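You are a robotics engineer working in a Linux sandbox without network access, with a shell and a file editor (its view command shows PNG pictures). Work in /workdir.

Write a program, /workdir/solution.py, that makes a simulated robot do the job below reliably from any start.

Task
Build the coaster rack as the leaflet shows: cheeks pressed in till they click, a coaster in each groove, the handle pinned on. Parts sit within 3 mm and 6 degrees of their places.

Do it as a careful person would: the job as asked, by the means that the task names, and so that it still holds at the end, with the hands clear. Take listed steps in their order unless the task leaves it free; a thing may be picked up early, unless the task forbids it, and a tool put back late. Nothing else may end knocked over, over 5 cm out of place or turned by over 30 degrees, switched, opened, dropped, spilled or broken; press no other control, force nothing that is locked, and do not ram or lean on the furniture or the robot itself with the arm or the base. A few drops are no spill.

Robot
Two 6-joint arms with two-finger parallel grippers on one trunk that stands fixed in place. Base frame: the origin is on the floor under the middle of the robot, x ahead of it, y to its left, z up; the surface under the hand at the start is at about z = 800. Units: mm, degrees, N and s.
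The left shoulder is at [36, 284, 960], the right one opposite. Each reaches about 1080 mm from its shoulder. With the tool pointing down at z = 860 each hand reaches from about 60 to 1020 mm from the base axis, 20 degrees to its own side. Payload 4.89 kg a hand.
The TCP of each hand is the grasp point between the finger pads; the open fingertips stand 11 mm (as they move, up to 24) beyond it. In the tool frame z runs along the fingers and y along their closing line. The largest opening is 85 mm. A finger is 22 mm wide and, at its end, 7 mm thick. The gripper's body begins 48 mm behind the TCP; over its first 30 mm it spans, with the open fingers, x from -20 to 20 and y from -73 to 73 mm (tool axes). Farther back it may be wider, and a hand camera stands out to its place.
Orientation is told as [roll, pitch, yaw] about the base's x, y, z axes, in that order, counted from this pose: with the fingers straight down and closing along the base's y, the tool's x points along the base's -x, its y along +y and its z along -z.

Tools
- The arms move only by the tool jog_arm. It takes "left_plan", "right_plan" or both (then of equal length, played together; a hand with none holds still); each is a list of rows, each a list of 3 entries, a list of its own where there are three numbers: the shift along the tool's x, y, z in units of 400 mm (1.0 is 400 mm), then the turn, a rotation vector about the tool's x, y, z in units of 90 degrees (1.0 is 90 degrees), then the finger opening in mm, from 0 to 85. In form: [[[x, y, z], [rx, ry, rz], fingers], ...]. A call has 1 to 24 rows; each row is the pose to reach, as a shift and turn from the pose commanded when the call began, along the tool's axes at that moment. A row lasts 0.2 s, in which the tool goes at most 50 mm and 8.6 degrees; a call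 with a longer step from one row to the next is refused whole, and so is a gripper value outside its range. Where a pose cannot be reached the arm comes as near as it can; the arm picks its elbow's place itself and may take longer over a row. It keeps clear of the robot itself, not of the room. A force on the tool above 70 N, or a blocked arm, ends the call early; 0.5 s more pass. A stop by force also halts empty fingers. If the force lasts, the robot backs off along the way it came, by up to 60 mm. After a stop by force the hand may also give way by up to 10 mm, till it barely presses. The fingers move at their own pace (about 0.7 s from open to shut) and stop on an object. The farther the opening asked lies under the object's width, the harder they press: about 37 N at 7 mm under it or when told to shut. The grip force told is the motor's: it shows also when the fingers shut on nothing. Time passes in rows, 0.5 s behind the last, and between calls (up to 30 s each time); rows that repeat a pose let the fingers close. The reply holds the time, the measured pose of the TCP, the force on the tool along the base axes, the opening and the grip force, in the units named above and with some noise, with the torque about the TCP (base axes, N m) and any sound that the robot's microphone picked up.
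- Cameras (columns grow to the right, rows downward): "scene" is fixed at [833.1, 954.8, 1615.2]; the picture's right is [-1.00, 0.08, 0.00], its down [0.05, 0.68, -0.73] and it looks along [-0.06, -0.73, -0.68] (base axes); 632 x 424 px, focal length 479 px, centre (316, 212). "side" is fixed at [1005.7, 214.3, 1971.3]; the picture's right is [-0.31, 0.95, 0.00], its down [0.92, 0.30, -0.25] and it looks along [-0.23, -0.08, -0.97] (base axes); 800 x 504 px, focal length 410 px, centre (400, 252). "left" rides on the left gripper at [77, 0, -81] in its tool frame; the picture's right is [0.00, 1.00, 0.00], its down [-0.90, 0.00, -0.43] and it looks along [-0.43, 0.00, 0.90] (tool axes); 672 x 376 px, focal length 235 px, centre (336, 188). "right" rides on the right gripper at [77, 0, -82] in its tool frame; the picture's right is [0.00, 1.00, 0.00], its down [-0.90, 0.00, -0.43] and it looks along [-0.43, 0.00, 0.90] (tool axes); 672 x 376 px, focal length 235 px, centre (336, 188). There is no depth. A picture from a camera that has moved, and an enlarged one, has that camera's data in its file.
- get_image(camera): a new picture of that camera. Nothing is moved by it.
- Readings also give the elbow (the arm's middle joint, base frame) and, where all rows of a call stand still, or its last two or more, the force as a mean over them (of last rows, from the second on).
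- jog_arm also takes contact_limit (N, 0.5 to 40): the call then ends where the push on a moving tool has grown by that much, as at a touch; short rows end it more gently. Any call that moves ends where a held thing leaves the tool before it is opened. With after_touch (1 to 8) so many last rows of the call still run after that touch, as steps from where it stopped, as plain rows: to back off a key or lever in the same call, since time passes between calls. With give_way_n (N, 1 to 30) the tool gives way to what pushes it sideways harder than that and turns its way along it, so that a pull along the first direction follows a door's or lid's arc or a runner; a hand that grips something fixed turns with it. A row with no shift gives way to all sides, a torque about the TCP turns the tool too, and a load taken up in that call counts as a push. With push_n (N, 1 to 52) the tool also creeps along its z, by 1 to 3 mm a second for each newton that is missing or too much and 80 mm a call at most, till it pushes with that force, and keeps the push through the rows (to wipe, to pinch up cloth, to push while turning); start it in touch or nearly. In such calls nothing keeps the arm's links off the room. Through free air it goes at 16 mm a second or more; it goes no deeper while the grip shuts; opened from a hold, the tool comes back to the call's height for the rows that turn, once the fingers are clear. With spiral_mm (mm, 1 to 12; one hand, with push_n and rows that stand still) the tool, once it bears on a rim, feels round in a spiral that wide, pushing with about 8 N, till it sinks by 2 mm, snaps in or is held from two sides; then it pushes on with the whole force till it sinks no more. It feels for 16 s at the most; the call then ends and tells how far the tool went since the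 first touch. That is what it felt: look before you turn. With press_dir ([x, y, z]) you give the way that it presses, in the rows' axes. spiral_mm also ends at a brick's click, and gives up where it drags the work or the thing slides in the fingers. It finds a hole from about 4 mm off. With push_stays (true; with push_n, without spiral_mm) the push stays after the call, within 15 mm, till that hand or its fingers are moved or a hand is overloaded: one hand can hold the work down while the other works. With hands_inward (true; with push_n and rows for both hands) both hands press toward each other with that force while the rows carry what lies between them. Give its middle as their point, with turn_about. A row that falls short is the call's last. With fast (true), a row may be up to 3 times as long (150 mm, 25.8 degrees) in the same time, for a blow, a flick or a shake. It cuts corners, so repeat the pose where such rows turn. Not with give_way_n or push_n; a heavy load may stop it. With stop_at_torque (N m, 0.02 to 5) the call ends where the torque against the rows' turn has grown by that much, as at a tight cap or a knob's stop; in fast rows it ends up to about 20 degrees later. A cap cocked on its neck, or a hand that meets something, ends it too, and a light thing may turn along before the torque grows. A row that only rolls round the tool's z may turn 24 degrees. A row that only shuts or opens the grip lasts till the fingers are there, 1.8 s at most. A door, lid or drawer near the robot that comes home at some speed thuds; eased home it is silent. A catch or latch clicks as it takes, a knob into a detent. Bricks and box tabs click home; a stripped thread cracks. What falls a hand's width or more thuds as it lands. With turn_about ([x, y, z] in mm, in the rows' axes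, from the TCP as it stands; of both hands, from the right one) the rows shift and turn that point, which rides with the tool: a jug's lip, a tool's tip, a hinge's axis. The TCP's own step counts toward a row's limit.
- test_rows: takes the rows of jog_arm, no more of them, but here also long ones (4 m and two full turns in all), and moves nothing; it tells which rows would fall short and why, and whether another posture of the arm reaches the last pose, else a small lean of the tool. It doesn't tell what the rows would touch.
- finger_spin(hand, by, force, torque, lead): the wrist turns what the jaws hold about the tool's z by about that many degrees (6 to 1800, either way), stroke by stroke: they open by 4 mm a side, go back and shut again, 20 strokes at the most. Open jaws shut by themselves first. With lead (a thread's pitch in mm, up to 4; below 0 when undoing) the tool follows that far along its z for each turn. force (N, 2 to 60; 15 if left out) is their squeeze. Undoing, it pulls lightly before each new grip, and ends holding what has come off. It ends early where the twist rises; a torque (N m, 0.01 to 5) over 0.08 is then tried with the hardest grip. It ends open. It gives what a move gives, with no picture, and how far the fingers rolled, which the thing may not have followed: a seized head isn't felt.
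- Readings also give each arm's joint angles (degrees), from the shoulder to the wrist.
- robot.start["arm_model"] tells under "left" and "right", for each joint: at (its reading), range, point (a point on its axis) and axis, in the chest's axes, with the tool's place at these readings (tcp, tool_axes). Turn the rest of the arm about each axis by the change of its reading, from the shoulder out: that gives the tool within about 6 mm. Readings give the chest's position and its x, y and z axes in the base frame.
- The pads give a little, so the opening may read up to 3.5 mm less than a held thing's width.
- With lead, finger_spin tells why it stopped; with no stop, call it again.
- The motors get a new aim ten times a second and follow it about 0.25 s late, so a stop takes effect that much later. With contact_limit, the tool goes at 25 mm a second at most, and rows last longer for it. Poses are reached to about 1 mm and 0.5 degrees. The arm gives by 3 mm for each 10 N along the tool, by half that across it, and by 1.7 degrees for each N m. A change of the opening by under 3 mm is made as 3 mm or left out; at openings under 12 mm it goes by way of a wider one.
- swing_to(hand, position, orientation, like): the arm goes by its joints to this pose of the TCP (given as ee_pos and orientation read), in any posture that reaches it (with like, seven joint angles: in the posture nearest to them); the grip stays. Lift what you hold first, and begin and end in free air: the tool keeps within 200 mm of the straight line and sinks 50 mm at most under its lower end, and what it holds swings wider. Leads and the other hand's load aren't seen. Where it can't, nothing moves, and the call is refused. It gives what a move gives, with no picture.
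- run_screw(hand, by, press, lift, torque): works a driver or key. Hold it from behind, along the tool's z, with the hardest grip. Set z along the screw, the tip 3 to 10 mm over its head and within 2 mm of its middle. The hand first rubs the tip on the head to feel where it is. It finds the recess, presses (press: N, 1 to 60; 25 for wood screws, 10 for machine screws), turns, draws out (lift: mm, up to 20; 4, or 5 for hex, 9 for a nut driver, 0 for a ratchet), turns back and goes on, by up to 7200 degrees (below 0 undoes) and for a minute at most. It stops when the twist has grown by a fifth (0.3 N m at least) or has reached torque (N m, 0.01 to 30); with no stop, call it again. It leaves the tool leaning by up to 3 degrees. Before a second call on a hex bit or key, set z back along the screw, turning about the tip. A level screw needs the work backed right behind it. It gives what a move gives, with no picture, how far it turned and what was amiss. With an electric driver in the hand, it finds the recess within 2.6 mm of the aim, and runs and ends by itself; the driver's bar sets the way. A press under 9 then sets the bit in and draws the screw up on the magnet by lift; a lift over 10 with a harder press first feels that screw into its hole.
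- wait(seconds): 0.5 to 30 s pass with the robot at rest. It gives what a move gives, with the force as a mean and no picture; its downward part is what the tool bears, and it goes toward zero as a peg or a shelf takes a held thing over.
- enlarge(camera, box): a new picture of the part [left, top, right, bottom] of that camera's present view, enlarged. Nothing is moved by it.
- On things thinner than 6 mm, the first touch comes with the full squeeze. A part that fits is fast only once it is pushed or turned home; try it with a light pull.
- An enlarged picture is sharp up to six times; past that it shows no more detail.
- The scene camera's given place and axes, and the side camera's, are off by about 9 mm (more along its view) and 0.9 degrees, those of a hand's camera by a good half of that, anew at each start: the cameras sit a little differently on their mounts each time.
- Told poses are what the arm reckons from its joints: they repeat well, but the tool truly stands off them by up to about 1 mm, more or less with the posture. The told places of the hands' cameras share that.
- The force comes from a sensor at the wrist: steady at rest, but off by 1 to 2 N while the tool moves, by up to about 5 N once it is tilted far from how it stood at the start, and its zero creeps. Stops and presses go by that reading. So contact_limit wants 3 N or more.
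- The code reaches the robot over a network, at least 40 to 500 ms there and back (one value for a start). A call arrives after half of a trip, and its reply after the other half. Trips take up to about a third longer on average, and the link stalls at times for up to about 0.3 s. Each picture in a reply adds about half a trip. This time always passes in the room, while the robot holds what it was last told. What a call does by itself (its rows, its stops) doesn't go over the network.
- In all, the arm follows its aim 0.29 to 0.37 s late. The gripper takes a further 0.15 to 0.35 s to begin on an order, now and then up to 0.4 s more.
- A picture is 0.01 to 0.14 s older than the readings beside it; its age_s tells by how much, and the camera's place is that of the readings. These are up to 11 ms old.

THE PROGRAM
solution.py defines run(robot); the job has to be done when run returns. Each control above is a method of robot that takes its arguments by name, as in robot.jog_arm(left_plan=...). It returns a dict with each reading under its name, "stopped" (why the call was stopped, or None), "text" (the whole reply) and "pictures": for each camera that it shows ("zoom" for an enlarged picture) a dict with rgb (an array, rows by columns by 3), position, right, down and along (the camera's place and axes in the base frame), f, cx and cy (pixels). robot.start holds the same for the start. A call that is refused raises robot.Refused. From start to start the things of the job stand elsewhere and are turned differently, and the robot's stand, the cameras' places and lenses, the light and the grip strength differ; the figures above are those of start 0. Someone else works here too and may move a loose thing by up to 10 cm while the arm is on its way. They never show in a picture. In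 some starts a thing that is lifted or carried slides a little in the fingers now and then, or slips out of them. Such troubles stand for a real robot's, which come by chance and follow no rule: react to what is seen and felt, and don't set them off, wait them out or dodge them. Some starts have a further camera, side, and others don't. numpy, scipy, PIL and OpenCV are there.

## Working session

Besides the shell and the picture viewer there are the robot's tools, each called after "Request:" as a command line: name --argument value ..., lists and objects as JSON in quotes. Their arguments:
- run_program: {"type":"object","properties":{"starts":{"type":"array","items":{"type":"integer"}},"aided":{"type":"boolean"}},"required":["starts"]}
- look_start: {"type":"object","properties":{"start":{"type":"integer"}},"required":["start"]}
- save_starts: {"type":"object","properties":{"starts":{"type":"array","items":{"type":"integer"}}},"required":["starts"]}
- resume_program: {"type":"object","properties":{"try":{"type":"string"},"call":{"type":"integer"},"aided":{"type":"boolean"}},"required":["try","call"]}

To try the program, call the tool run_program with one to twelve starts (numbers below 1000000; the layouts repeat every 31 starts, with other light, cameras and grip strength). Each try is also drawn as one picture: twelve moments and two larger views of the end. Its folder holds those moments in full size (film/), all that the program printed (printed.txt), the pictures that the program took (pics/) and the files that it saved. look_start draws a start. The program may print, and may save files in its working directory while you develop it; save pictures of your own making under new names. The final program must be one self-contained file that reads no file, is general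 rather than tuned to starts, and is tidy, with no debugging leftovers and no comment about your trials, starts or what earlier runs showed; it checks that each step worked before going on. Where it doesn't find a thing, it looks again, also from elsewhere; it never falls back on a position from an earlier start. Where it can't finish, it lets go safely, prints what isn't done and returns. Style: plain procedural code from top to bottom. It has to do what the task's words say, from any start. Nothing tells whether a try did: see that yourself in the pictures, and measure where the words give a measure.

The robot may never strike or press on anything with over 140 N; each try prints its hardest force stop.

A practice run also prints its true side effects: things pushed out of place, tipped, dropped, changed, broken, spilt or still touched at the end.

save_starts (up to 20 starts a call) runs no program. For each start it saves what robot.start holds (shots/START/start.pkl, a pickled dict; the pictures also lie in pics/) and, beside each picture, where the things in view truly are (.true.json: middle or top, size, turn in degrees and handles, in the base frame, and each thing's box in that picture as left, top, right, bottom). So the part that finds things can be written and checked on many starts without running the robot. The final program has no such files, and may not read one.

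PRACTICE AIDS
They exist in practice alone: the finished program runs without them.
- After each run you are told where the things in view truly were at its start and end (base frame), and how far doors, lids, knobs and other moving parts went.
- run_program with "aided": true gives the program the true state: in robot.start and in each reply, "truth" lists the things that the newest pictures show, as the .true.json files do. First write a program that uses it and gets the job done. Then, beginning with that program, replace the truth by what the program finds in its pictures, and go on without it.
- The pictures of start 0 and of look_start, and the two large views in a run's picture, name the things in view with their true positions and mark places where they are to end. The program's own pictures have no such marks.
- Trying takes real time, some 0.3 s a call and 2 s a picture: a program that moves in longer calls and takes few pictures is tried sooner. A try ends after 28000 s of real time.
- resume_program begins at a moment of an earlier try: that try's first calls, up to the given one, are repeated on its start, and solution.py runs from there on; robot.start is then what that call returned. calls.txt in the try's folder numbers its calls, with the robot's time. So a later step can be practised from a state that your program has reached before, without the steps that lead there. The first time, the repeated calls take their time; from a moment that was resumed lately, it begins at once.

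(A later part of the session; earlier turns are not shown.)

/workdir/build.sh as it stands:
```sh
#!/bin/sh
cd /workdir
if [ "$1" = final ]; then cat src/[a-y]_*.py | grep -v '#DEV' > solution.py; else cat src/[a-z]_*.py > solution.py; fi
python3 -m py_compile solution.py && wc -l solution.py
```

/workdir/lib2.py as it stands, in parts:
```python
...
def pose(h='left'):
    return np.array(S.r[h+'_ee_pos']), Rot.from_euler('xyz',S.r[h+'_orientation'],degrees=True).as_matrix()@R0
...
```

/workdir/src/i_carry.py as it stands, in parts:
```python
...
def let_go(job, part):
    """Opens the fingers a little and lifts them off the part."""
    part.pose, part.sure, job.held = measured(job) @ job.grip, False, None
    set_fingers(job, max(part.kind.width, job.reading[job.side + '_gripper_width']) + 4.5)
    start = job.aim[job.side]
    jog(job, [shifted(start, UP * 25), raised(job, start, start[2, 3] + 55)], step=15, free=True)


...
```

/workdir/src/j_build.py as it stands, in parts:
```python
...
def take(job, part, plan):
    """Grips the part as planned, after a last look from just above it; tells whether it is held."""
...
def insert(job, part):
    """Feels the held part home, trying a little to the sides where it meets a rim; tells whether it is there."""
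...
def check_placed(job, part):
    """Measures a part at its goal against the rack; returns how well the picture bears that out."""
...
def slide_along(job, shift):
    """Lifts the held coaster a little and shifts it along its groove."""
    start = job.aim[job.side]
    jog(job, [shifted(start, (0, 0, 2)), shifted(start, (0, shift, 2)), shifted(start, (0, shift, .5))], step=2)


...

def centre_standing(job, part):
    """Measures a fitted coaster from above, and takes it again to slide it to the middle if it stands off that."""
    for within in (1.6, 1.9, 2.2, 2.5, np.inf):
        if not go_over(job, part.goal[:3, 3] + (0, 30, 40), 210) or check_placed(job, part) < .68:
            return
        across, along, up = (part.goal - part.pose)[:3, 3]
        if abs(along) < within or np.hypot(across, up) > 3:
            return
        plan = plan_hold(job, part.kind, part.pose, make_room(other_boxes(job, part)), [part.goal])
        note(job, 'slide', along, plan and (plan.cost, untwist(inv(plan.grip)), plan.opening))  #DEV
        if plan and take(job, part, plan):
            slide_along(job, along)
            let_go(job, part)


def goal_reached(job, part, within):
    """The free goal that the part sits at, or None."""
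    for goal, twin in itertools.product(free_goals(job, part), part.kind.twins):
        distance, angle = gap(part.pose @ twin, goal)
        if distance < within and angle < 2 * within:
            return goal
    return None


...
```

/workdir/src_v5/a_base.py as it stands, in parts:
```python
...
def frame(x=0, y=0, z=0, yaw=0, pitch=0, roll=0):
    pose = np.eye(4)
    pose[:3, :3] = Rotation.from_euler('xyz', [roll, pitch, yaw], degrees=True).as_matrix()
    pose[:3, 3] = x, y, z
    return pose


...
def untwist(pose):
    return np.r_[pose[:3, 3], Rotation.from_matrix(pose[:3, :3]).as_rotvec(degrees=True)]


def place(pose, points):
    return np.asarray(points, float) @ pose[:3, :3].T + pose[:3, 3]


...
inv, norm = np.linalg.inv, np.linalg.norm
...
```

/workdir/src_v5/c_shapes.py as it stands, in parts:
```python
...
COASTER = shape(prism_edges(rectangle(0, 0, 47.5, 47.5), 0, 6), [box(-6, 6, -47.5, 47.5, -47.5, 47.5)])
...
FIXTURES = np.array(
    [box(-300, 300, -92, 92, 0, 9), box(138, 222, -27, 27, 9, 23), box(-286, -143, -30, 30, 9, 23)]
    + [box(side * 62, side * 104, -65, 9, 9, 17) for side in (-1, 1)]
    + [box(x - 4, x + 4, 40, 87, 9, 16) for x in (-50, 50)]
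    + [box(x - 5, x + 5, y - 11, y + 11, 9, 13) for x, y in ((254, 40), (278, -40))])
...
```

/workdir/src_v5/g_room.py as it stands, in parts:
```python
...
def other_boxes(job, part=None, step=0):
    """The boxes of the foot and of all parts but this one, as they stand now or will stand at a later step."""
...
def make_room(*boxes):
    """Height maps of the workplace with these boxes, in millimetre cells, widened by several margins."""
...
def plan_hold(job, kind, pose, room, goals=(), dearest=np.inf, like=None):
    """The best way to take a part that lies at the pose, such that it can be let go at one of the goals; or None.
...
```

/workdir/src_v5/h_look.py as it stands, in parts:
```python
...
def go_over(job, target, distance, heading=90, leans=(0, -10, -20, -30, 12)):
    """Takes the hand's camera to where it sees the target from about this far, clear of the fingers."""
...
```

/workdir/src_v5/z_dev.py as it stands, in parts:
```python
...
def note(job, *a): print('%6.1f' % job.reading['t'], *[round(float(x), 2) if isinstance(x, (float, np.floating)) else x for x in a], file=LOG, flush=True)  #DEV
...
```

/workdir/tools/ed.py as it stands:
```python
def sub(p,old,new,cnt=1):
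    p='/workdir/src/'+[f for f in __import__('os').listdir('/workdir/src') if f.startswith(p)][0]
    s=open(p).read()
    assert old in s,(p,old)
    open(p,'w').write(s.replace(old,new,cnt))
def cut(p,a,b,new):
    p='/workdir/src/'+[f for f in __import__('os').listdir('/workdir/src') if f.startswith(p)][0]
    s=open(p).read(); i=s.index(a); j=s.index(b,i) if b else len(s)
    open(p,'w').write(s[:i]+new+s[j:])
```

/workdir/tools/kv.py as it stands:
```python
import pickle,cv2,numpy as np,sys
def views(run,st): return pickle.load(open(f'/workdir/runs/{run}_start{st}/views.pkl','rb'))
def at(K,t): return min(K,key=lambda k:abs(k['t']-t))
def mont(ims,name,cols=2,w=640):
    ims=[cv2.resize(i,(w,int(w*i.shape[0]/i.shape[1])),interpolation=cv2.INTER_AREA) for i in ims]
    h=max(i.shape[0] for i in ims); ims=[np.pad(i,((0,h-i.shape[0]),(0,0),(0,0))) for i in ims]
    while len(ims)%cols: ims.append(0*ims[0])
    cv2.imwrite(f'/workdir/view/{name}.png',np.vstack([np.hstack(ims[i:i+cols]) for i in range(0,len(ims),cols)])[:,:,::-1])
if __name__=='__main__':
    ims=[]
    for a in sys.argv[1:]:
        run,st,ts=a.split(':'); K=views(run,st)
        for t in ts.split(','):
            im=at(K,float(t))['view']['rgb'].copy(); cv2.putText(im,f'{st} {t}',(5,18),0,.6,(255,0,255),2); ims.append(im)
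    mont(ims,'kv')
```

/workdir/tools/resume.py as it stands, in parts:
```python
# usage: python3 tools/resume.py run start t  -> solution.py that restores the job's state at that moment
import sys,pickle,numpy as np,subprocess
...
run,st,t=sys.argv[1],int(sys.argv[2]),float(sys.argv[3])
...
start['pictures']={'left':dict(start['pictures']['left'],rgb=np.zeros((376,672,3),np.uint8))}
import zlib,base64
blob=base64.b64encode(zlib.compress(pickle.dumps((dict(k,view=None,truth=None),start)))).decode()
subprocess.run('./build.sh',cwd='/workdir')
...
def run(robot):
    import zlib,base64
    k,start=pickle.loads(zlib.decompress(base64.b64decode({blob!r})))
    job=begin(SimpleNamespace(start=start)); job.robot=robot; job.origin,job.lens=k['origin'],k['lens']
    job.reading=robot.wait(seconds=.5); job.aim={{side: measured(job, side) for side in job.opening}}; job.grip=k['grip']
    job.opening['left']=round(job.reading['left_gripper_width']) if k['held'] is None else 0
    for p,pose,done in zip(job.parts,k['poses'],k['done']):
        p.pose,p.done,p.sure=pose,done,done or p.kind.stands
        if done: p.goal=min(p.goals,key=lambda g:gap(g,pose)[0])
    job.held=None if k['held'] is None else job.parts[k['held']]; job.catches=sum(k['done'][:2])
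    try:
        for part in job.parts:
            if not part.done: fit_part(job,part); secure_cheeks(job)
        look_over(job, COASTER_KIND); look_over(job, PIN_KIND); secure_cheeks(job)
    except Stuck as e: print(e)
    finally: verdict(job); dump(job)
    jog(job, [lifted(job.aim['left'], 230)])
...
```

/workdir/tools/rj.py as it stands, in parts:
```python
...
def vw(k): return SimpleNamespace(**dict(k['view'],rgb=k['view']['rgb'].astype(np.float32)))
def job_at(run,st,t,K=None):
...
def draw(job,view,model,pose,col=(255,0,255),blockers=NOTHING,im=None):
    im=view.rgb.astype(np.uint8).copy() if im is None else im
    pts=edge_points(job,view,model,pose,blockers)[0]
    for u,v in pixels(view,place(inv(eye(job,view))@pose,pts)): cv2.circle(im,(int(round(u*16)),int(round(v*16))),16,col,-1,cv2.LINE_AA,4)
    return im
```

```bash
cd /workdir && cat src/d_see.py | sed -n 1,170p
```

```text
# ---------------------------------------------------------------- seeing

def make_view(picture):
    """A picture with its camera; where that rides on the working hand, hand is to hold the boxes of the gripper."""
    camera = np.eye(4)
    u, _, v = np.linalg.svd(np.transpose([picture['right'], picture['down'], picture['along']]))
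    camera[:3, :3], camera[:3, 3] = u @ v, picture['position']
    return SimpleNamespace(rgb=np.asarray(picture['rgb'], np.float32), camera=camera, f=picture['f'],
                           centre=np.array([picture['cx'], picture['cy']]), hand=None)


def eye(job, view):
    """The pose of the view's camera, with the correction of its seat on the hand."""
    return inv(job.origin) @ view.camera @ (np.eye(4) if view.hand is None else job.lens)


def pixels(view, seen):
    """Array positions (column, row) of points given in the camera's frame."""
    return view.centre - .5 + view.f * seen[..., :2] / np.maximum(seen[..., 2:], 1e-3)


def inside(view, spots, border=0):
    return np.all((spots >= border) & (spots <= np.array(view.rgb.shape[1::-1]) - 1 - border), axis=-1)


def sample(image, spots):
    flat = spots.reshape(len(spots), -1, 2).astype(np.float32)
    values = cv2.remap(image, flat[..., 0], flat[..., 1], cv2.INTER_LINEAR, borderMode=cv2.BORDER_REPLICATE)
    return values.reshape(spots.shape[:-1] + image.shape[2:])


def hidden(points, origin, boxes):
    """Which points one of the boxes hides from origin."""
    mask = np.zeros(len(points), bool)
    for cube, half in zip(inv(boxes), norm(boxes[:, :3, :3], axis=1)):
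        start = place(cube, points)
        ray = place(cube, origin) - start + 1e-9
        near, far = (.3 / half - 1 - start) / ray, (1 - .3 / half - start) / ray
        mask |= np.maximum(np.minimum(near, far).max(1), 0) < np.minimum(np.maximum(near, far).min(1), 1)
    return mask


def edge_points(job, view, model, pose, blockers):
    """Points on the model's edges that the view shows: place, direction, edge number, whether on the outline."""
    camera = eye(job, view)
    a, b, normal1, normal2 = model.edges.transpose(1, 0, 2)
    sight = place(inv(pose), camera[:3, 3]) - (a + b) / 2
    distance = norm(sight, axis=1)
    facing = np.array([(normal1 * sight).sum(1), (normal2 * sight).sum(1)]) / distance
    length = norm(np.cross(b - a, sight), axis=1) / distance ** 2 * view.f
    counts = np.clip(length // 7, np.minimum(length // 3.5, 3), 30).astype(int) * (facing.max(0) > .03)
    number = np.repeat(np.arange(len(counts)), counts)
    share = (np.arange(len(number)) - np.repeat(np.cumsum(counts) - counts, counts) + 1) / (counts[number] + 1)
    points = a[number] + share[:, None] * (b - a)[number]
    world = place(pose, points)
    keep = inside(view, pixels(view, place(inv(camera) @ pose, points)), 5)
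    boxes = [pose @ model.boxes, blockers]
    if view.hand is not None:
        boxes.append(inv(job.origin) @ view.hand)
    keep[keep] = ~hidden(world[keep], camera[:3, 3], np.concatenate(boxes))
    direction = (b - a) / norm(b - a, axis=1)[:, None]
    return points[keep], direction[number[keep]], number[keep], (facing.min(0) < .03)[number[keep]]


def colour_steps(view, spots, across, reach):
    """The strength of the step in colour at each half pixel across each spot, and those offsets."""
    offsets = np.arange(-np.ceil(reach) - 2, np.ceil(reach) + 2.1, .5)
    along = across[:, ::-1] * [1, -1]
    grid = (spots[:, None, None] + offsets[:, None, None] * across[:, None, None]
            + np.arange(-2, 3)[:, None] * along[:, None, None])
    profile = np.sqrt(sample(view.rgb, grid).mean(2) + 16)
    return norm(profile[:, 3:] - profile[:, :-3], axis=2), offsets[:-3] + .75


def best_slide(view, spots, across, reach):
    """The slide of all spots together that brings the most of them onto edges."""
    steps, offsets = colour_steps(view, spots, across, 1.5 * reach)
    line = np.linspace(-reach, reach, 2 * min(int(reach), 20) + 1)
    slides = np.array(list(itertools.product(line, line)))
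    columns = np.round(2 * (across @ slides.T - offsets[0])).astype(int)
    steps = cv2.GaussianBlur(np.minimum(steps, 1.5), (0, 1), max(1.5, reach / 10))
    votes = np.take_along_axis(steps, columns, 1).mean(0)
    return slides[np.argmax(votes * (1 - .1 * (norm(slides, axis=1) / reach) ** 2))]


def find_edges(view, spots, across, reach):
    """Searches up to reach pixels across each spot for an edge: its offset and its strength."""
    steps, offsets = colour_steps(view, spots, across, reach)
    peak = (steps[:, 1:-1] >= steps[:, :-2]) & (steps[:, 1:-1] > steps[:, 2:]) & (abs(offsets[1:-1]) <= reach + .5)
    merit = peak * np.sqrt(steps[:, 1:-1]) * np.exp(-.5 * (offsets[1:-1] / reach) ** 2)
    best, row = merit.argmax(1) + 1, np.arange(len(spots))
    before, top, after = steps[row, best - 1], steps[row, best], steps[row, best + 1]
    offset = offsets[best] + .25 * (before - after) / np.minimum(before - 2 * top + after, -1e-6)
    return offset, np.where(merit.max(1) > 0, top, 0)


def fit(job, views, model, pose, play, reaches, blockers, pivot=None, lens_play=1e-4):
    """Draws the model's pose onto the edges in the views.

    play is how far the pose may be off (mm and degrees along pivot's axes) and
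    reaches how far to search in each round (mm). With lens_play the camera's
    seat on the hand is corrected as well. Returns the pose and the share of
    the model's visible edges that the pictures bear out.
    """
    pivot = pose if pivot is None else pivot
    carried, lens = inv(pivot) @ pose, job.lens
    stiffness = np.diag(1 / np.r_[play, np.ones(6) * lens_play] ** 2)
    change, support = np.zeros(12), 0
    for reach in reaches:
        slopes, misses, weights, limits, borne = [], [], [], [], []
        for view in views:
            points, directions, number, outline = edge_points(job, view, model, pose, blockers)
            if len(points) < 3:
                continue
            to_camera = inv(eye(job, view)) @ pose
            seen = place(to_camera, points)
            spots = pixels(view, seen)
            along = pixels(view, place(to_camera, points + .1 * directions)) - spots
            across = along[:, ::-1] * [-1, 1] / norm(along, axis=1)[:, None]
            scale = view.f / seen[:, 2]
            span, slide = max(2., reach * np.median(scale)), np.zeros(2)
            if reach > 5:
                span, slide = max(2., span / 4), best_slide(view, spots, across, span)
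            offset, strength = find_edges(view, spots + slide, across, span)
            offset += across @ slide
            pull = scale[:, None] * np.c_[across, -(across * seen[:, :2]).sum(1) / seen[:, 2]]
            on_pivot = pull @ (to_camera @ inv(carried))[:3, :3]
            slopes.append(np.c_[on_pivot, np.radians(np.cross(place(carried, points), on_pivot)),
                                -pull, -np.radians(np.cross(seen, pull))])
            noise = .3 + .15 * scale
            crowd = np.maximum(1, np.bincount(number)[number] / 3) ** .8
            clear = np.clip(strength / .35 - .5, 0, 1)
            worth = np.where(outline, 1, .5) / crowd
            misses.append(offset)
            weights.append(clear * worth / noise ** 2)
            limits.append(np.maximum(noise, span / 4))
            borne.append(np.c_[clear * np.exp(-(offset / noise / 2) ** 2), worth])
        if not slopes:
            return pose, 0
        slopes, misses, weights, limits, borne = map(np.concatenate, (slopes, misses, weights, limits, borne))
        support = borne[:, 0] @ borne[:, 1] / (borne[:, 1].sum() + 1)
        step = np.zeros(12)
        for spread in (20, 6, 3, 2, 1, 1):
            trust = weights / (1 + ((misses - slopes @ step) / (spread * limits)) ** 2) ** 2
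            step = np.linalg.solve(slopes.T @ (slopes * trust[:, None]) + stiffness,
                                   slopes.T @ (trust * misses) - stiffness @ change)
        change += step
        pose = pivot @ twist(change[:6]) @ carried
        job.lens = lens @ twist(change[6:])
    return pose, support


def best_fit(job, views, model, starts, play, reaches, blockers, pivot=None, enough=1):
    """Fits from each start in turn, till one is good enough, and keeps the best."""
    results = []
    for start in starts:
        results.append(fit(job, views, model, start, play, reaches, blockers, pivot))
        if results[-1][1] >= enough:
            break
    return max(results, key=lambda result: result[1])
```

```bash
cd /workdir && cat > t29.py <<'E'
exec(open('tools/rj.py').read())
K=views('041',229); job=job_at('041',229,645.1,K); part=job.parts[2]; v=vw(job.k)
bl=np.concatenate([FIXTURES, other_boxes(job, part)])
im=draw(job,v,COASTER,part.goal@frame(y=2.5),(255,0,255),bl)
im=draw(job,v,COASTER,part.goal@frame(y=.8),(0,255,0),bl,im)
from PIL import Image
a=np.concatenate([v.rgb.astype(np.uint8),im],0)
Image.fromarray(cv2.resize(a,None,fx=1.5,fy=1.5,interpolation=cv2.INTER_CUBIC)).save('view/a.png')
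E
python3 t29.py
```

```text
Traceback (most recent call last):
  File "/workdir/t29.py", line 4, in <module>
    im=draw(job,v,COASTER,part.goal@frame(y=2.5),(255,0,255),bl)
                          ~~~~~~~~~^~~~~~~~~~~~~
ValueError: matmul: Input operand 0 does not have enough dimensions (has 0, gufunc core with signature (n?,k),(k,m?)->(n?,m?) requires 1)
```

View /workdir/view/a.png

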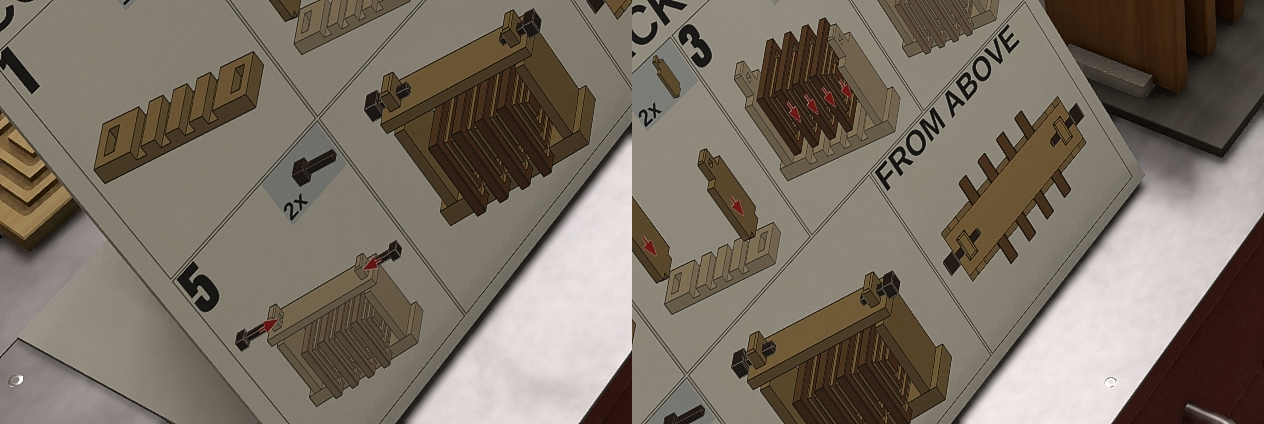

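```bash
cd /workdir && sed -i 's/part=job.parts\[2\];/part=job.parts[2]; part.goal=part.goals[0];/' t29.py && python3 t29.py
```

```text
(no output)
```

View /workdir/view/a.png

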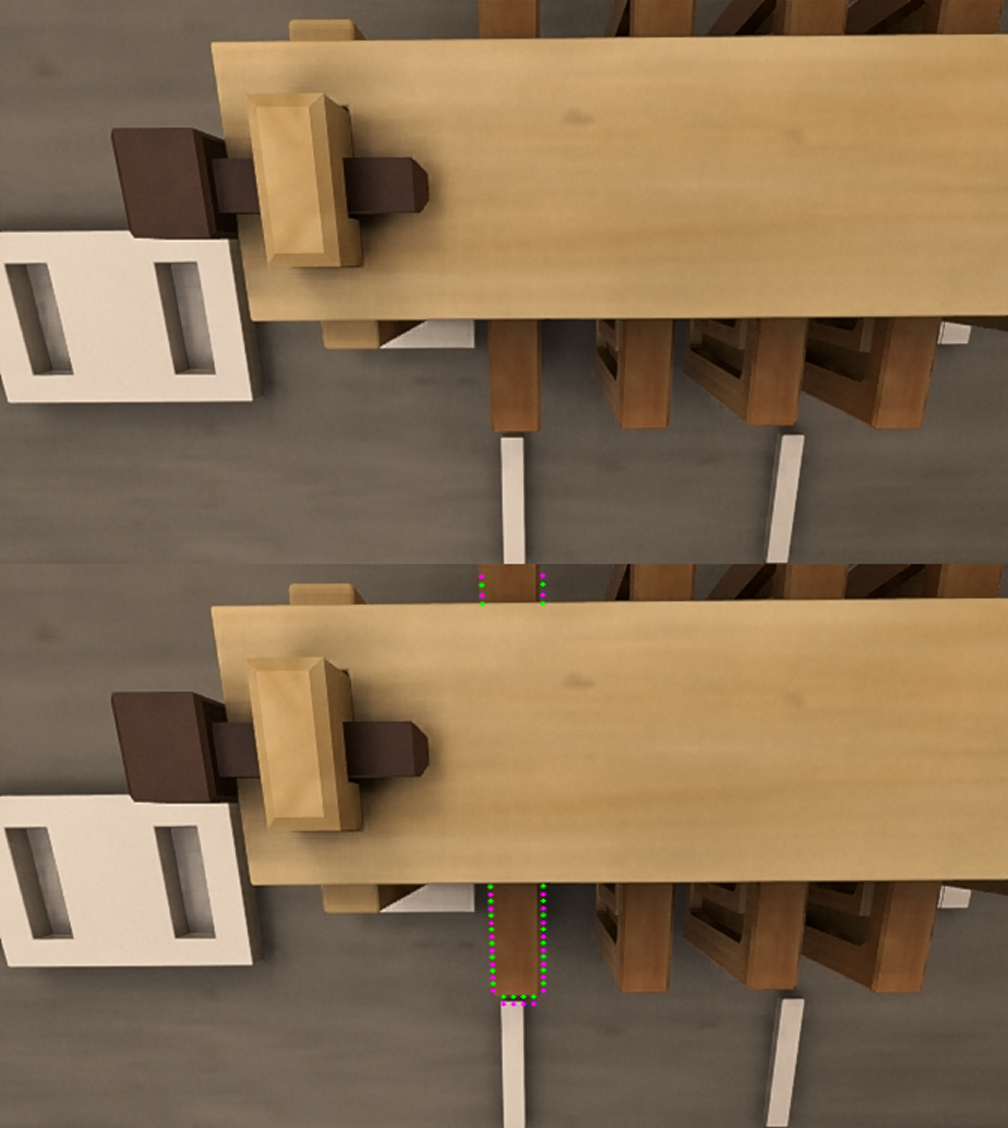

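```bash
cd /workdir && python3 - <<'E'
s=open('tools/resume.py').read()
s=s.replace("    try:\n        for part in job.parts:","    try:\n{BODY}\n        for part in job.parts:")
s=s.replace("import zlib,base64\nblob","BODY=open(sys.argv[4]).read() if len(sys.argv)>4 else ''\nimport zlib,base64\nblob")
open('tools/resume.py','w').write(s)
open('body1.txt','w').write('''        for shift,dist in (((0,30,40),210),((45,0,40),210),((-45,0,40),210),((30,-10,40),210),((-30,-10,40),210),((70,0,40),210),((-70,0,40),210),((45,60,40),210),((-45,60,40),210)):
            for part in job.parts[2:6]:
                part.goal=part.goals[0]; go_over(job, part.goal[:3,3]+shift, dist); s=check_placed(job, part)
                th=job.reading['truth']; O=inv(job.origin)
                c=min((place(O,t['centre']) for t in th if t['name']=='oiled coaster'), key=lambda c: abs(c[0]-part.goal[0,3]))
                f=[place(O,t['centre']) for t in th if t['name']=='rack handle']
                note(job,'EXP',shift,part.goal[0,3],'meas',round(part.pose[1,3]+28,1),'true',round(c[1]-f[0][1],1) if f else None,round(s,2))
        return
''')
E
python3 tools/resume.py 041 229 678.7 body1.txt; tail -5 runs/041_start229/calls.txt; tail -5 runs/041_start227/calls.txt; tail -2 runs/041_start227/log.txt | cut -c1-50
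```

```text
1647 solution.py
371 678.7 s jog_arm
372 678.9 s enlarge
373 681.3 s jog_arm
374 681.5 s get_image
375 683.0 s jog_arm
398 671.6 s jog_arm
399 671.7 s enlarge
400 674.1 s jog_arm
401 674.1 s get_image
402 675.6 s jog_arm
 671.6 placed pin [ 0.4  0.2 -0.   0.   0.2  0.4] 
 674.1 VERDICT ok [0.0, 0.0, 1.5, 0.5, 1.1, 1.5, 0
```

Request:
resume_program --try "041_start229" --call 372 --aided true

```text
start 229: the program ran to its end; ended at 772 s after 75 calls; force stops 0; side effects: none; picture: runs/042_start229/film.png
truly, at the start (base frame, mm): oiled coaster middle [876.0, 176.0, 859.0], turned -135.0 degrees; oiled coaster middle [851.0, 151.0, 859.0], turned -135.0 degrees; oiled coaster middle [825.0, 125.0, 859.0], turned -135.0 degrees; oiled coaster middle [800.0, 100.0, 859.0], turned -135.0 degrees; tusk pin middle [442.0, -140.0, 815.0], turned -79.0 degrees; tusk pin middle [473.0, -302.0, 807.0], turned 76.0 degrees; rack handle middle [730.0, -33.0, 822.0], turned -140.0 degrees; rack cheek middle [576.0, -124.0, 884.0], turned -135.0 degrees; rack cheek middle [542.0, -158.0, 884.0], turned -135.0 degrees; clamp pad middle [631.0, -326.0, 830.0], slid to -0.0 (shut 0.0, open 30.0); rack foot middle [666.0, 6.0, 819.0], turned -135.0 degrees; press platen middle [784.0, -349.0, 946.0], slid to -0.0 (shut 0.0, open 70.0); rack kit board middle [686.0, -14.0, 811.0], turned -135.0 degrees
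truly, at the end (base frame, mm): oiled coaster middle [676.0, 16.0, 864.0], turned -135.0 degrees; oiled coaster middle [655.0, -5.0, 864.0], turned -135.0 degrees; oiled coaster middle [698.0, 37.0, 864.0], turned -135.0 degrees; oiled coaster middle [632.0, -25.0, 864.0], turned -135.0 degrees; tusk pin middle [605.0, -54.0, 945.0], turned -135.0 degrees; tusk pin middle [725.0, 65.0, 945.0], turned 45.0 degrees; rack handle middle [665.0, 5.0, 935.0], turned -135.0 degrees; rack cheek middle [721.0, 61.0, 890.0], turned -135.0 degrees; rack cheek middle [610.0, -50.0, 890.0], turned -135.0 degrees; rack foot middle [666.0, 5.0, 819.0], turned -135.0 degrees; rack kit board middle [686.0, -14.0, 811.0], turned -135.0 degrees; pine blank middle [933.0, -88.0, 834.0], turned -133.0 degrees; pine blank middle [932.0, -87.0, 822.0], turned -133.0 degrees; press platen middle [784.0, -349.0, 946.0], slid to -0.0 (shut 0.0, open 70.0); pine blank middle [932.0, -88.0, 810.0], turned -135.0 degrees; blue parts box middle [972.0, -46.0, 822.0], turned -135.0 degrees
truly, parts that move: clamp pad slides from 0 (shut) to 30 (open) mm: -0 at the start, -0 to -0 on the way, -0 at the end; press platen slides from 0 (shut) to 70 (open) mm: -0 at the start, -0 to -0 on the way, -0 at the end; fittings drawer slides from 0 (shut) to 340 (open) mm: 0 at the start, 0 to 0 on the way, 0 at the end; transfer pusher slides from 0 (shut) to 122 (open) mm: -0 at the start, -0 to -0 on the way, -0 at the end; packing drawer slides from 0 (shut) to 340 (open) mm: 0 at the start, 0 to 0 on the way, 0 at the end
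```

```bash
cd /workdir && grep EXP runs/042_start229/log.txt | awk '{k=$3$4$5; a[k]=a[k] sprintf(" | %5.1f (%4.1f) %4.2f",$8,$8-$10,$11)} END{for(k in a) printf "%-14s%s\n", k,a[k]}' | sort; python3 tools/resume.py 041 227 671.6 body1.txt
```

```text
(-30,-10,40)   |  -1.4 ( 0.7) 0.80 |   1.0 ( 0.3) 0.81 |   1.0 ( 1.0) 0.75 |   0.4 ( 0.4) 0.74
(-45,0,40)     |  -1.4 ( 0.7) 0.78 |   0.7 ( 0.0) 0.74 |   0.1 ( 0.1) 0.73 |   0.3 ( 0.3) 0.77
(-45,60,40)    |  -2.3 (-0.2) 0.74 |   0.5 (-0.2) 0.85 |  -0.1 (-0.1) 0.84 |  -0.2 (-0.2) 0.84
(-70,0,40)     |  -1.3 ( 0.8) 0.78 |   1.4 ( 0.7) 0.74 |   0.5 ( 0.5) 0.75 |   0.1 ( 0.1) 0.79
(0,30,40)      |  -1.4 ( 0.7) 0.82 |   0.8 ( 0.1) 0.86 |   0.4 ( 0.4) 0.58 |   0.0 ( 0.0) 0.64
(30,-10,40)    |  -1.3 ( 0.8) 0.81 |   1.0 ( 0.3) 0.80 |   0.9 ( 0.9) 0.80 |   0.2 ( 0.2) 0.77
(45,0,40)      |  -1.5 ( 0.6) 0.81 |   1.1 ( 0.4) 0.78 |   0.4 ( 0.4) 0.76 |   0.2 ( 0.2) 0.78
(45,60,40)     |  -1.8 ( 0.3) 0.93 |   0.2 (-0.5) 0.82 |  -0.1 (-0.1) 0.81 |  -0.5 (-0.5) 0.82
(70,0,40)      |  -1.5 ( 0.6) 0.82 |   0.4 (-0.3) 0.66 |   0.2 ( 0.2) 0.74 |  -0.0 ( 0.0) 0.77
1647 solution.py
```

Request:
resume_program --try "041_start227" --call 399 --aided true

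```text
start 227: the program ran to its end; ended at 755 s after 75 calls; force stops 0; side effects: none; picture: runs/043_start227/film.png
truly, at the start (base frame, mm): oiled coaster middle [445.0, 794.0, 859.0], turned -90.0 degrees; oiled coaster middle [445.0, 758.0, 859.0], turned -90.0 degrees; oiled coaster middle [445.0, 722.0, 859.0], turned -90.0 degrees; oiled coaster middle [445.0, 686.0, 859.0], turned -90.0 degrees; tusk pin middle [390.0, 288.0, 816.0], turned 168.0 degrees; tusk pin middle [545.0, 256.0, 812.0], turned 178.0 degrees; rack handle middle [509.0, 525.0, 822.0], turned -90.0 degrees; rack cheek middle [445.0, 369.0, 884.0], turned -90.0 degrees; rack cheek middle [445.0, 321.0, 884.0], turned -90.0 degrees; rack foot middle [417.0, 525.0, 819.0], turned -90.0 degrees; rack kit board middle [445.0, 525.0, 811.0], turned -90.0 degrees; short grey plastic strip middle [620.0, -18.0, 808.0], turned -90.0 degrees; clear acrylic offcut middle [544.0, -4.0, 755.0], turned -108.0 degrees; pine blank middle [672.0, 647.0, 834.0], turned -88.0 degrees; cork scrap middle [708.0, 12.0, 879.0], turned -90.0 degrees; press platen middle [751.0, 357.0, 946.0], slid to -0.0 (shut 0.0, open 70.0)
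truly, at the end (base frame, mm): oiled coaster middle [417.0, 539.0, 864.0], turned -90.0 degrees; oiled coaster middle [416.0, 509.0, 864.0], turned -90.0 degrees; oiled coaster middle [416.0, 570.0, 864.0], turned -90.0 degrees; oiled coaster middle [416.0, 480.0, 864.0], turned -90.0 degrees; tusk pin middle [417.0, 439.0, 945.0], turned -90.0 degrees; tusk pin middle [417.0, 608.0, 945.0], turned 91.0 degrees; rack handle middle [417.0, 524.0, 935.0], turned -90.0 degrees; rack cheek middle [417.0, 603.0, 890.0], turned -90.0 degrees; rack cheek middle [417.0, 445.0, 890.0], turned -90.0 degrees; rack foot middle [417.0, 524.0, 819.0], turned -90.0 degrees; rack kit board middle [445.0, 525.0, 811.0], turned -90.0 degrees; pine blank middle [672.0, 647.0, 834.0], turned -88.0 degrees; pine blank middle [671.0, 647.0, 822.0], turned -88.0 degrees; press platen middle [751.0, 357.0, 946.0], slid to -0.0 (shut 0.0, open 70.0); blue parts box middle [670.0, 705.0, 822.0], turned -90.0 degrees; clamp pad middle [627.0, 266.0, 830.0], slid to -0.0 (shut 0.0, open 30.0)
truly, parts that move: press platen slides from 0 (shut) to 70 (open) mm: -0 at the start, -0 to -0 on the way, -0 at the end; clamp pad slides from 0 (shut) to 30 (open) mm: -0 at the start, -0 to -0 on the way, -0 at the end; fittings drawer slides from 0 (shut) to 340 (open) mm: 0 at the start, 0 to 0 on the way, 0 at the end; transfer pusher slides from 0 (shut) to 122 (open) mm: -0 at the start, -0 to -0 on the way, -0 at the end; packing drawer slides from 0 (shut) to 340 (open) mm: 0 at the start, 0 to 0 on the way, 0 at the end
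```

```bash
cd /workdir && grep EXP runs/043_start227/log.txt | awk '{k=$3$4$5; a[k]=a[k] sprintf(" | %5.1f (%4.1f) %4.2f",$8,$8-$10,$11)} END{for(k in a) printf "%-14s%s\n", k,a[k]}' | sort
```

```text
(-30,-10,40)   |  -0.4 ( 0.5) 0.74 |  -0.3 ( 0.8) 0.73 |   0.3 ( 1.3) 0.74 |   0.5 ( 0.5) 0.72
(-45,0,40)     |  -0.5 ( 0.4) 0.77 |  -0.1 ( 1.0) 0.76 |   0.1 ( 1.1) 0.70 |   0.3 ( 0.3) 0.76
(-45,60,40)    |  -1.7 (-0.8) 0.81 |  -1.1 ( 0.0) 0.88 |  -1.2 (-0.2) 0.81 |  -1.1 (-1.1) 0.77
(-70,0,40)     |  -0.7 ( 0.2) 0.79 |  -0.1 ( 1.0) 0.80 |  -0.3 ( 0.7) 0.74 |   0.1 ( 0.1) 0.80
(0,30,40)      |   0.9 ( 1.8) 0.76 |   0.8 ( 1.9) 0.78 |  -0.4 ( 0.6) 0.73 |  -0.1 (-0.1) 0.87
(30,-10,40)    |  -0.7 ( 0.2) 0.90 |  -0.0 ( 1.1) 0.74 |  -0.1 ( 0.9) 0.73 |   0.6 ( 0.6) 0.74
(45,0,40)      |  -0.7 ( 0.2) 0.84 |  -0.2 ( 0.9) 0.74 |  -0.1 ( 0.9) 0.78 |   0.3 ( 0.3) 0.75
(45,60,40)     |  -1.1 (-0.2) 0.92 |  -1.2 (-0.1) 0.82 |  -1.2 (-0.2) 0.85 |  -0.8 (-0.8) 0.84
(70,0,40)      |  -0.6 ( 0.3) 0.78 |  -0.3 ( 0.8) 0.75 |  -0.1 ( 0.9) 0.76 |   0.2 ( 0.2) 0.72
```

```bash
cd /workdir && python3 - <<'E'
import sys; sys.path.insert(0,'tools')
from ed import *
cut('j_','def centre_standing','def goal_reached','''def centre_standing(job, part):
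    """Measures a fitted coaster; where two looks both show it off the middle, takes it and slides it there."""
    for within in (1.6, 1.9, 2.2, 2.5, np.inf):
        misses = []
        for aslant in ((45, 60, 40), (-45, 0, 40), (-45, 60, 40)):
            if len(misses) < 2 and go_over(job, part.goal[:3, 3] + aslant, 210) and check_placed(job, part) > .68:
                across, along, up = (part.goal - part.pose)[:3, 3]
                if abs(along) < within or np.hypot(across, up) > 3:
                    return
                misses.append(along)
        if len(misses) < 2:
            return
        plan = plan_hold(job, part.kind, part.pose, make_room(other_boxes(job, part)), [part.goal])
        note(job, 'slide', misses, plan and (plan.cost, untwist(inv(plan.grip)), plan.opening))  #DEV
        if plan and take(job, part, plan):
            slide_along(job, np.mean(misses))
            let_go(job, part)


''')
E
cat src/[a-y]_*.py | grep -v '#DEV' | awk 'length>120'; python3 tools/resume.py 041 229 678.7; for s in 221 225 226 228; do echo == $s; N=8 ./S 041 $s; done
```

```text
1651 solution.py
== 221
 121.3 pressed 9 [0.7, 0.0, 15.4] [0.08, 0.21, 0.0]
 173.3 pressed 9 [0.2, 0.1, 16.1] [0.17, 0.21, 0.02]
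 284.3 slid? [-1.1 -0.2 1.5 -0.6 1.8 0.1] 0.75 @[-45.3 -26.4 83.6] y0 t2 TRUE d[-0.2 -2.4 2.1] y0 t0
 443.0 closely coaster @[-43.9 -28.3 64 ] y0 t0 TRUE d[0.6 -1.3 -0.3] y0 t0 0.72
 481.6 SNAG True [-0.5 -0.9 0.1 0 ] [0.6 -27.5 174.7]
 526.5 SNAG False [0.7 0.4 0.1 -17.8] [155.3 108.4 21.2]
 526.5 LOST pin @[165.3 93.6 23.6] y-56 t8 TRUE d[17 1.8 -10.9] y129 t11
 665.8 VERDICT ok [0.2, 0.2, 1.0, 0.9, 0.9, 1.0, 1.0, 1.3, 0.9]
== 225
 153.4 pressed 9 [-3.5, -1.3, 19.8] [-0.17, -0.02, -0.08]
 216.6 pressed 9 [-3.0, -2.4, 20.0] [0.07, -0.06, 0.02]
 314.9 SNAG False [1.5 -0.2 0.3 0 ] [-193.4 4.3 80.6]
 316.8 grip coaster [0.2 -0.4 2.2 -1.2 1.3 0.3] 0.53 @[-196.5 0.1 77.8] y0 t2 TRUE d[0.8 -4.9 -9.9] y0 t1
 316.8 slid? [5.1 0 12 -1 0.9 0.1] 0.86 @[-196.9 -3.2 67.6] y0 t1 TRUE d[1.3 -1.7 0.3] y0 t1
 472.4 spot coaster (10.2, ([-240 , 50 , 56.5, 0 , 0 , 90 ]), 0)
 844.1 VERDICT ok [0.0, 0.0, 0.5, 0.5, 1.1, 0.5, 1.0, 0.6, 0.6]
force 39.7
== 226
 53.2 spot handle (8.4, ([40, 70, 22, 0, 0, 0]), 0)
 69.4 spot handle (8.3, ([40, 70, 22, 0, 0, 0]), 0)
 73.8 LOST handle @[0.8 64.3 34.8] y0 t0 TRUE d[-2 17.8 -12.1] y0 t0
 73.8 spot pin (7.8, ([240 , -75 , 17.5, -7.9, 0 , 179.8]), 0)
 86.4 spot pin (7.8, ([240 , -75 , 17.5, -7.9, 0 , 179.8]), 0)
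 164.5 pressed 9 [-1.2, 0.0, 15.3] [0.04, 0.13, 0.0]
 210.3 pressed 9 [-2.2, 0.9, 15.9] [0.14, 0.09, 0.03]
 219.9 spot handle (8.4, ([40, 70, 22, 0, 0, 0]), 0)
== 228
 133.9 pressed 9 [-2.5, -0.9, 21.2] [-0.25, 0.08, -0.02]
 191.1 pressed 9 [-3.5, -1.7, 21.6] [0.0, 0.15, 0.04]
 204.3 spot pin (6.0, ([180 , -75 , 17.5, -7.9, 0 , 179.8]), 0)
 216.2 spot pin (6.0, ([180 , -75 , 17.5, -7.9, 0 , 179.8]), 0)
 270.0 SNAG True [0.8 0.7 0.1 0 ] [-18.1 49.6 84.4]
 295.1 fed coaster (0, 0) short -3.6 [0.3 0.7 3.6 0.2 0.2 0 ] [-0.2, 0.4, 1.1]
 443.8 spot coaster (10.2, ([-240 , 50 , 56.5, 0 , 0 , 90 ]), 0)
 656.6 SNAG True [0.9 0.4 0.1 0 ] [146.8 102.4 26.4]
```

Request:
resume_program --try "041_start229" --call 372 --aided true

```text
start 229: the program ran to its end; ended at 729 s after 33 calls; force stops 0; side effects: none; picture: runs/044_start229/film.png
truly, at the start (base frame, mm): oiled coaster middle [876.0, 176.0, 859.0], turned -135.0 degrees; oiled coaster middle [851.0, 151.0, 859.0], turned -135.0 degrees; oiled coaster middle [825.0, 125.0, 859.0], turned -135.0 degrees; oiled coaster middle [800.0, 100.0, 859.0], turned -135.0 degrees; tusk pin middle [442.0, -140.0, 815.0], turned -79.0 degrees; tusk pin middle [473.0, -302.0, 807.0], turned 76.0 degrees; rack handle middle [730.0, -33.0, 822.0], turned -140.0 degrees; rack cheek middle [576.0, -124.0, 884.0], turned -135.0 degrees; rack cheek middle [542.0, -158.0, 884.0], turned -135.0 degrees; clamp pad middle [631.0, -326.0, 830.0], slid to -0.0 (shut 0.0, open 30.0); rack foot middle [666.0, 6.0, 819.0], turned -135.0 degrees; press platen middle [784.0, -349.0, 946.0], slid to -0.0 (shut 0.0, open 70.0); rack kit board middle [686.0, -14.0, 811.0], turned -135.0 degrees
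truly, at the end (base frame, mm): oiled coaster middle [676.0, 16.0, 864.0], turned -135.0 degrees; oiled coaster middle [655.0, -5.0, 864.0], turned -135.0 degrees; oiled coaster middle [698.0, 37.0, 864.0], turned -135.0 degrees; oiled coaster middle [633.0, -26.0, 864.0], turned -135.0 degrees; tusk pin middle [605.0, -54.0, 945.0], turned -135.0 degrees; tusk pin middle [725.0, 65.0, 945.0], turned 45.0 degrees; rack handle middle [665.0, 5.0, 935.0], turned -135.0 degrees; rack cheek middle [721.0, 61.0, 890.0], turned -135.0 degrees; rack cheek middle [610.0, -50.0, 890.0], turned -135.0 degrees; rack foot middle [666.0, 5.0, 819.0], turned -135.0 degrees; rack kit board middle [686.0, -14.0, 811.0], turned -135.0 degrees; pine blank middle [933.0, -88.0, 834.0], turned -133.0 degrees; pine blank middle [932.0, -87.0, 822.0], turned -133.0 degrees; press platen middle [784.0, -349.0, 946.0], slid to -0.0 (shut 0.0, open 70.0); pine blank middle [932.0, -88.0, 810.0], turned -135.0 degrees; blue parts box middle [972.0, -46.0, 822.0], turned -135.0 degrees
truly, parts that move: clamp pad slides from 0 (shut) to 30 (open) mm: -0 at the start, -0 to -0 on the way, -0 at the end; press platen slides from 0 (shut) to 70 (open) mm: -0 at the start, -0 to -0 on the way, -0 at the end; fittings drawer slides from 0 (shut) to 340 (open) mm: 0 at the start, 0 to 0 on the way, 0 at the end
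```

```bash
cd /workdir && ./L 044 229 30 150; ./build.sh
```

```text
 684.9 colours pin [(([-82, 2, -108]), 0.25), (([-84, -28, 90]), 0.23)]
 684.9 closely pin @[-83.8 -28.5 145.1] y0 t0 TRUE d[0.4 -0.3 1 ] y-180 t0 0.92
 688.7 placed coaster [0.2 -1.8 0 0.1 0.1 0 ] 0.93 @[45.2 -29.8 64.5] y0 t0 TRUE d[0.8 -1 0.6] y0 t0
 691.4 placed coaster [0.1 -1.8 -0.1 -0.3 -0.3 -0.2] 0.79 @[45.1 -29.8 64.4] y0 t0 TRUE d[0.9 -1 0.7] y0 t0
 691.4 slide [1.823528056439713, 1.8041792074968903] (20.040449561521683, ([0 , -42.8, 37.8, -119.8, 119.8, 14.7]), 16.5)
 694.9 hover coaster [0.5 -0.2 0.1 0.5 0.1 -0.2] 0.88 @[45.6 -30 64.4] y0 t0 TRUE d[0.4 -0.8 0.7] y0 t0
 701.9 took coaster 12.1 23.7 [0 -0.4 -0.6 0.1 0 -0.1]
 712.0 placed coaster [0.2 0 0 0 0.1 -0.2] 0.93 @[45.2 -28 64.5] y0 t0 TRUE d[0.8 -1.4 0.6] y0 t0
 714.6 placed coaster [-0.7 0.4 0 -0.5 0.4 0.2] 0.73 @[-45.7 -27.6 64.5] y0 t1 TRUE d[1.2 -0.5 0.6] y0 t0
 716.9 placed coaster [-0.6 0 0 -0.6 0.7 0 ] 0.73 @[14.4 -28 64.5] y0 t1 TRUE d[1.2 -0.7 0.6] y0 t0
 719.2 placed coaster [-1.6 -0.6 0 -0.5 0.9 -0.2] 0.73 @[-16.6 -28.6 64.5] y0 t1 TRUE d[2.5 -0.1 0.6] y0 t0
 721.7 placed pin [-0.5 0.6 0 -0.1 0.2 -0.2] 0.89 @[85 -28.5 145.3] y180 t0 TRUE d[0.6 -0.8 0.8] y0 t0
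 725.0 placed pin [0.3 -0.3 0 0.1 0.1 0 ] 0.87 @[-84.2 -28.3 145.4] y0 t0 TRUE d[0.8 -0.5 0.7] y-180 t0
 727.6 VERDICT ok [0.9, 0.9, 0.6, 0.9, 0.9, 1.5, 1.0, 0.9, 1.5]
1651 solution.py
```

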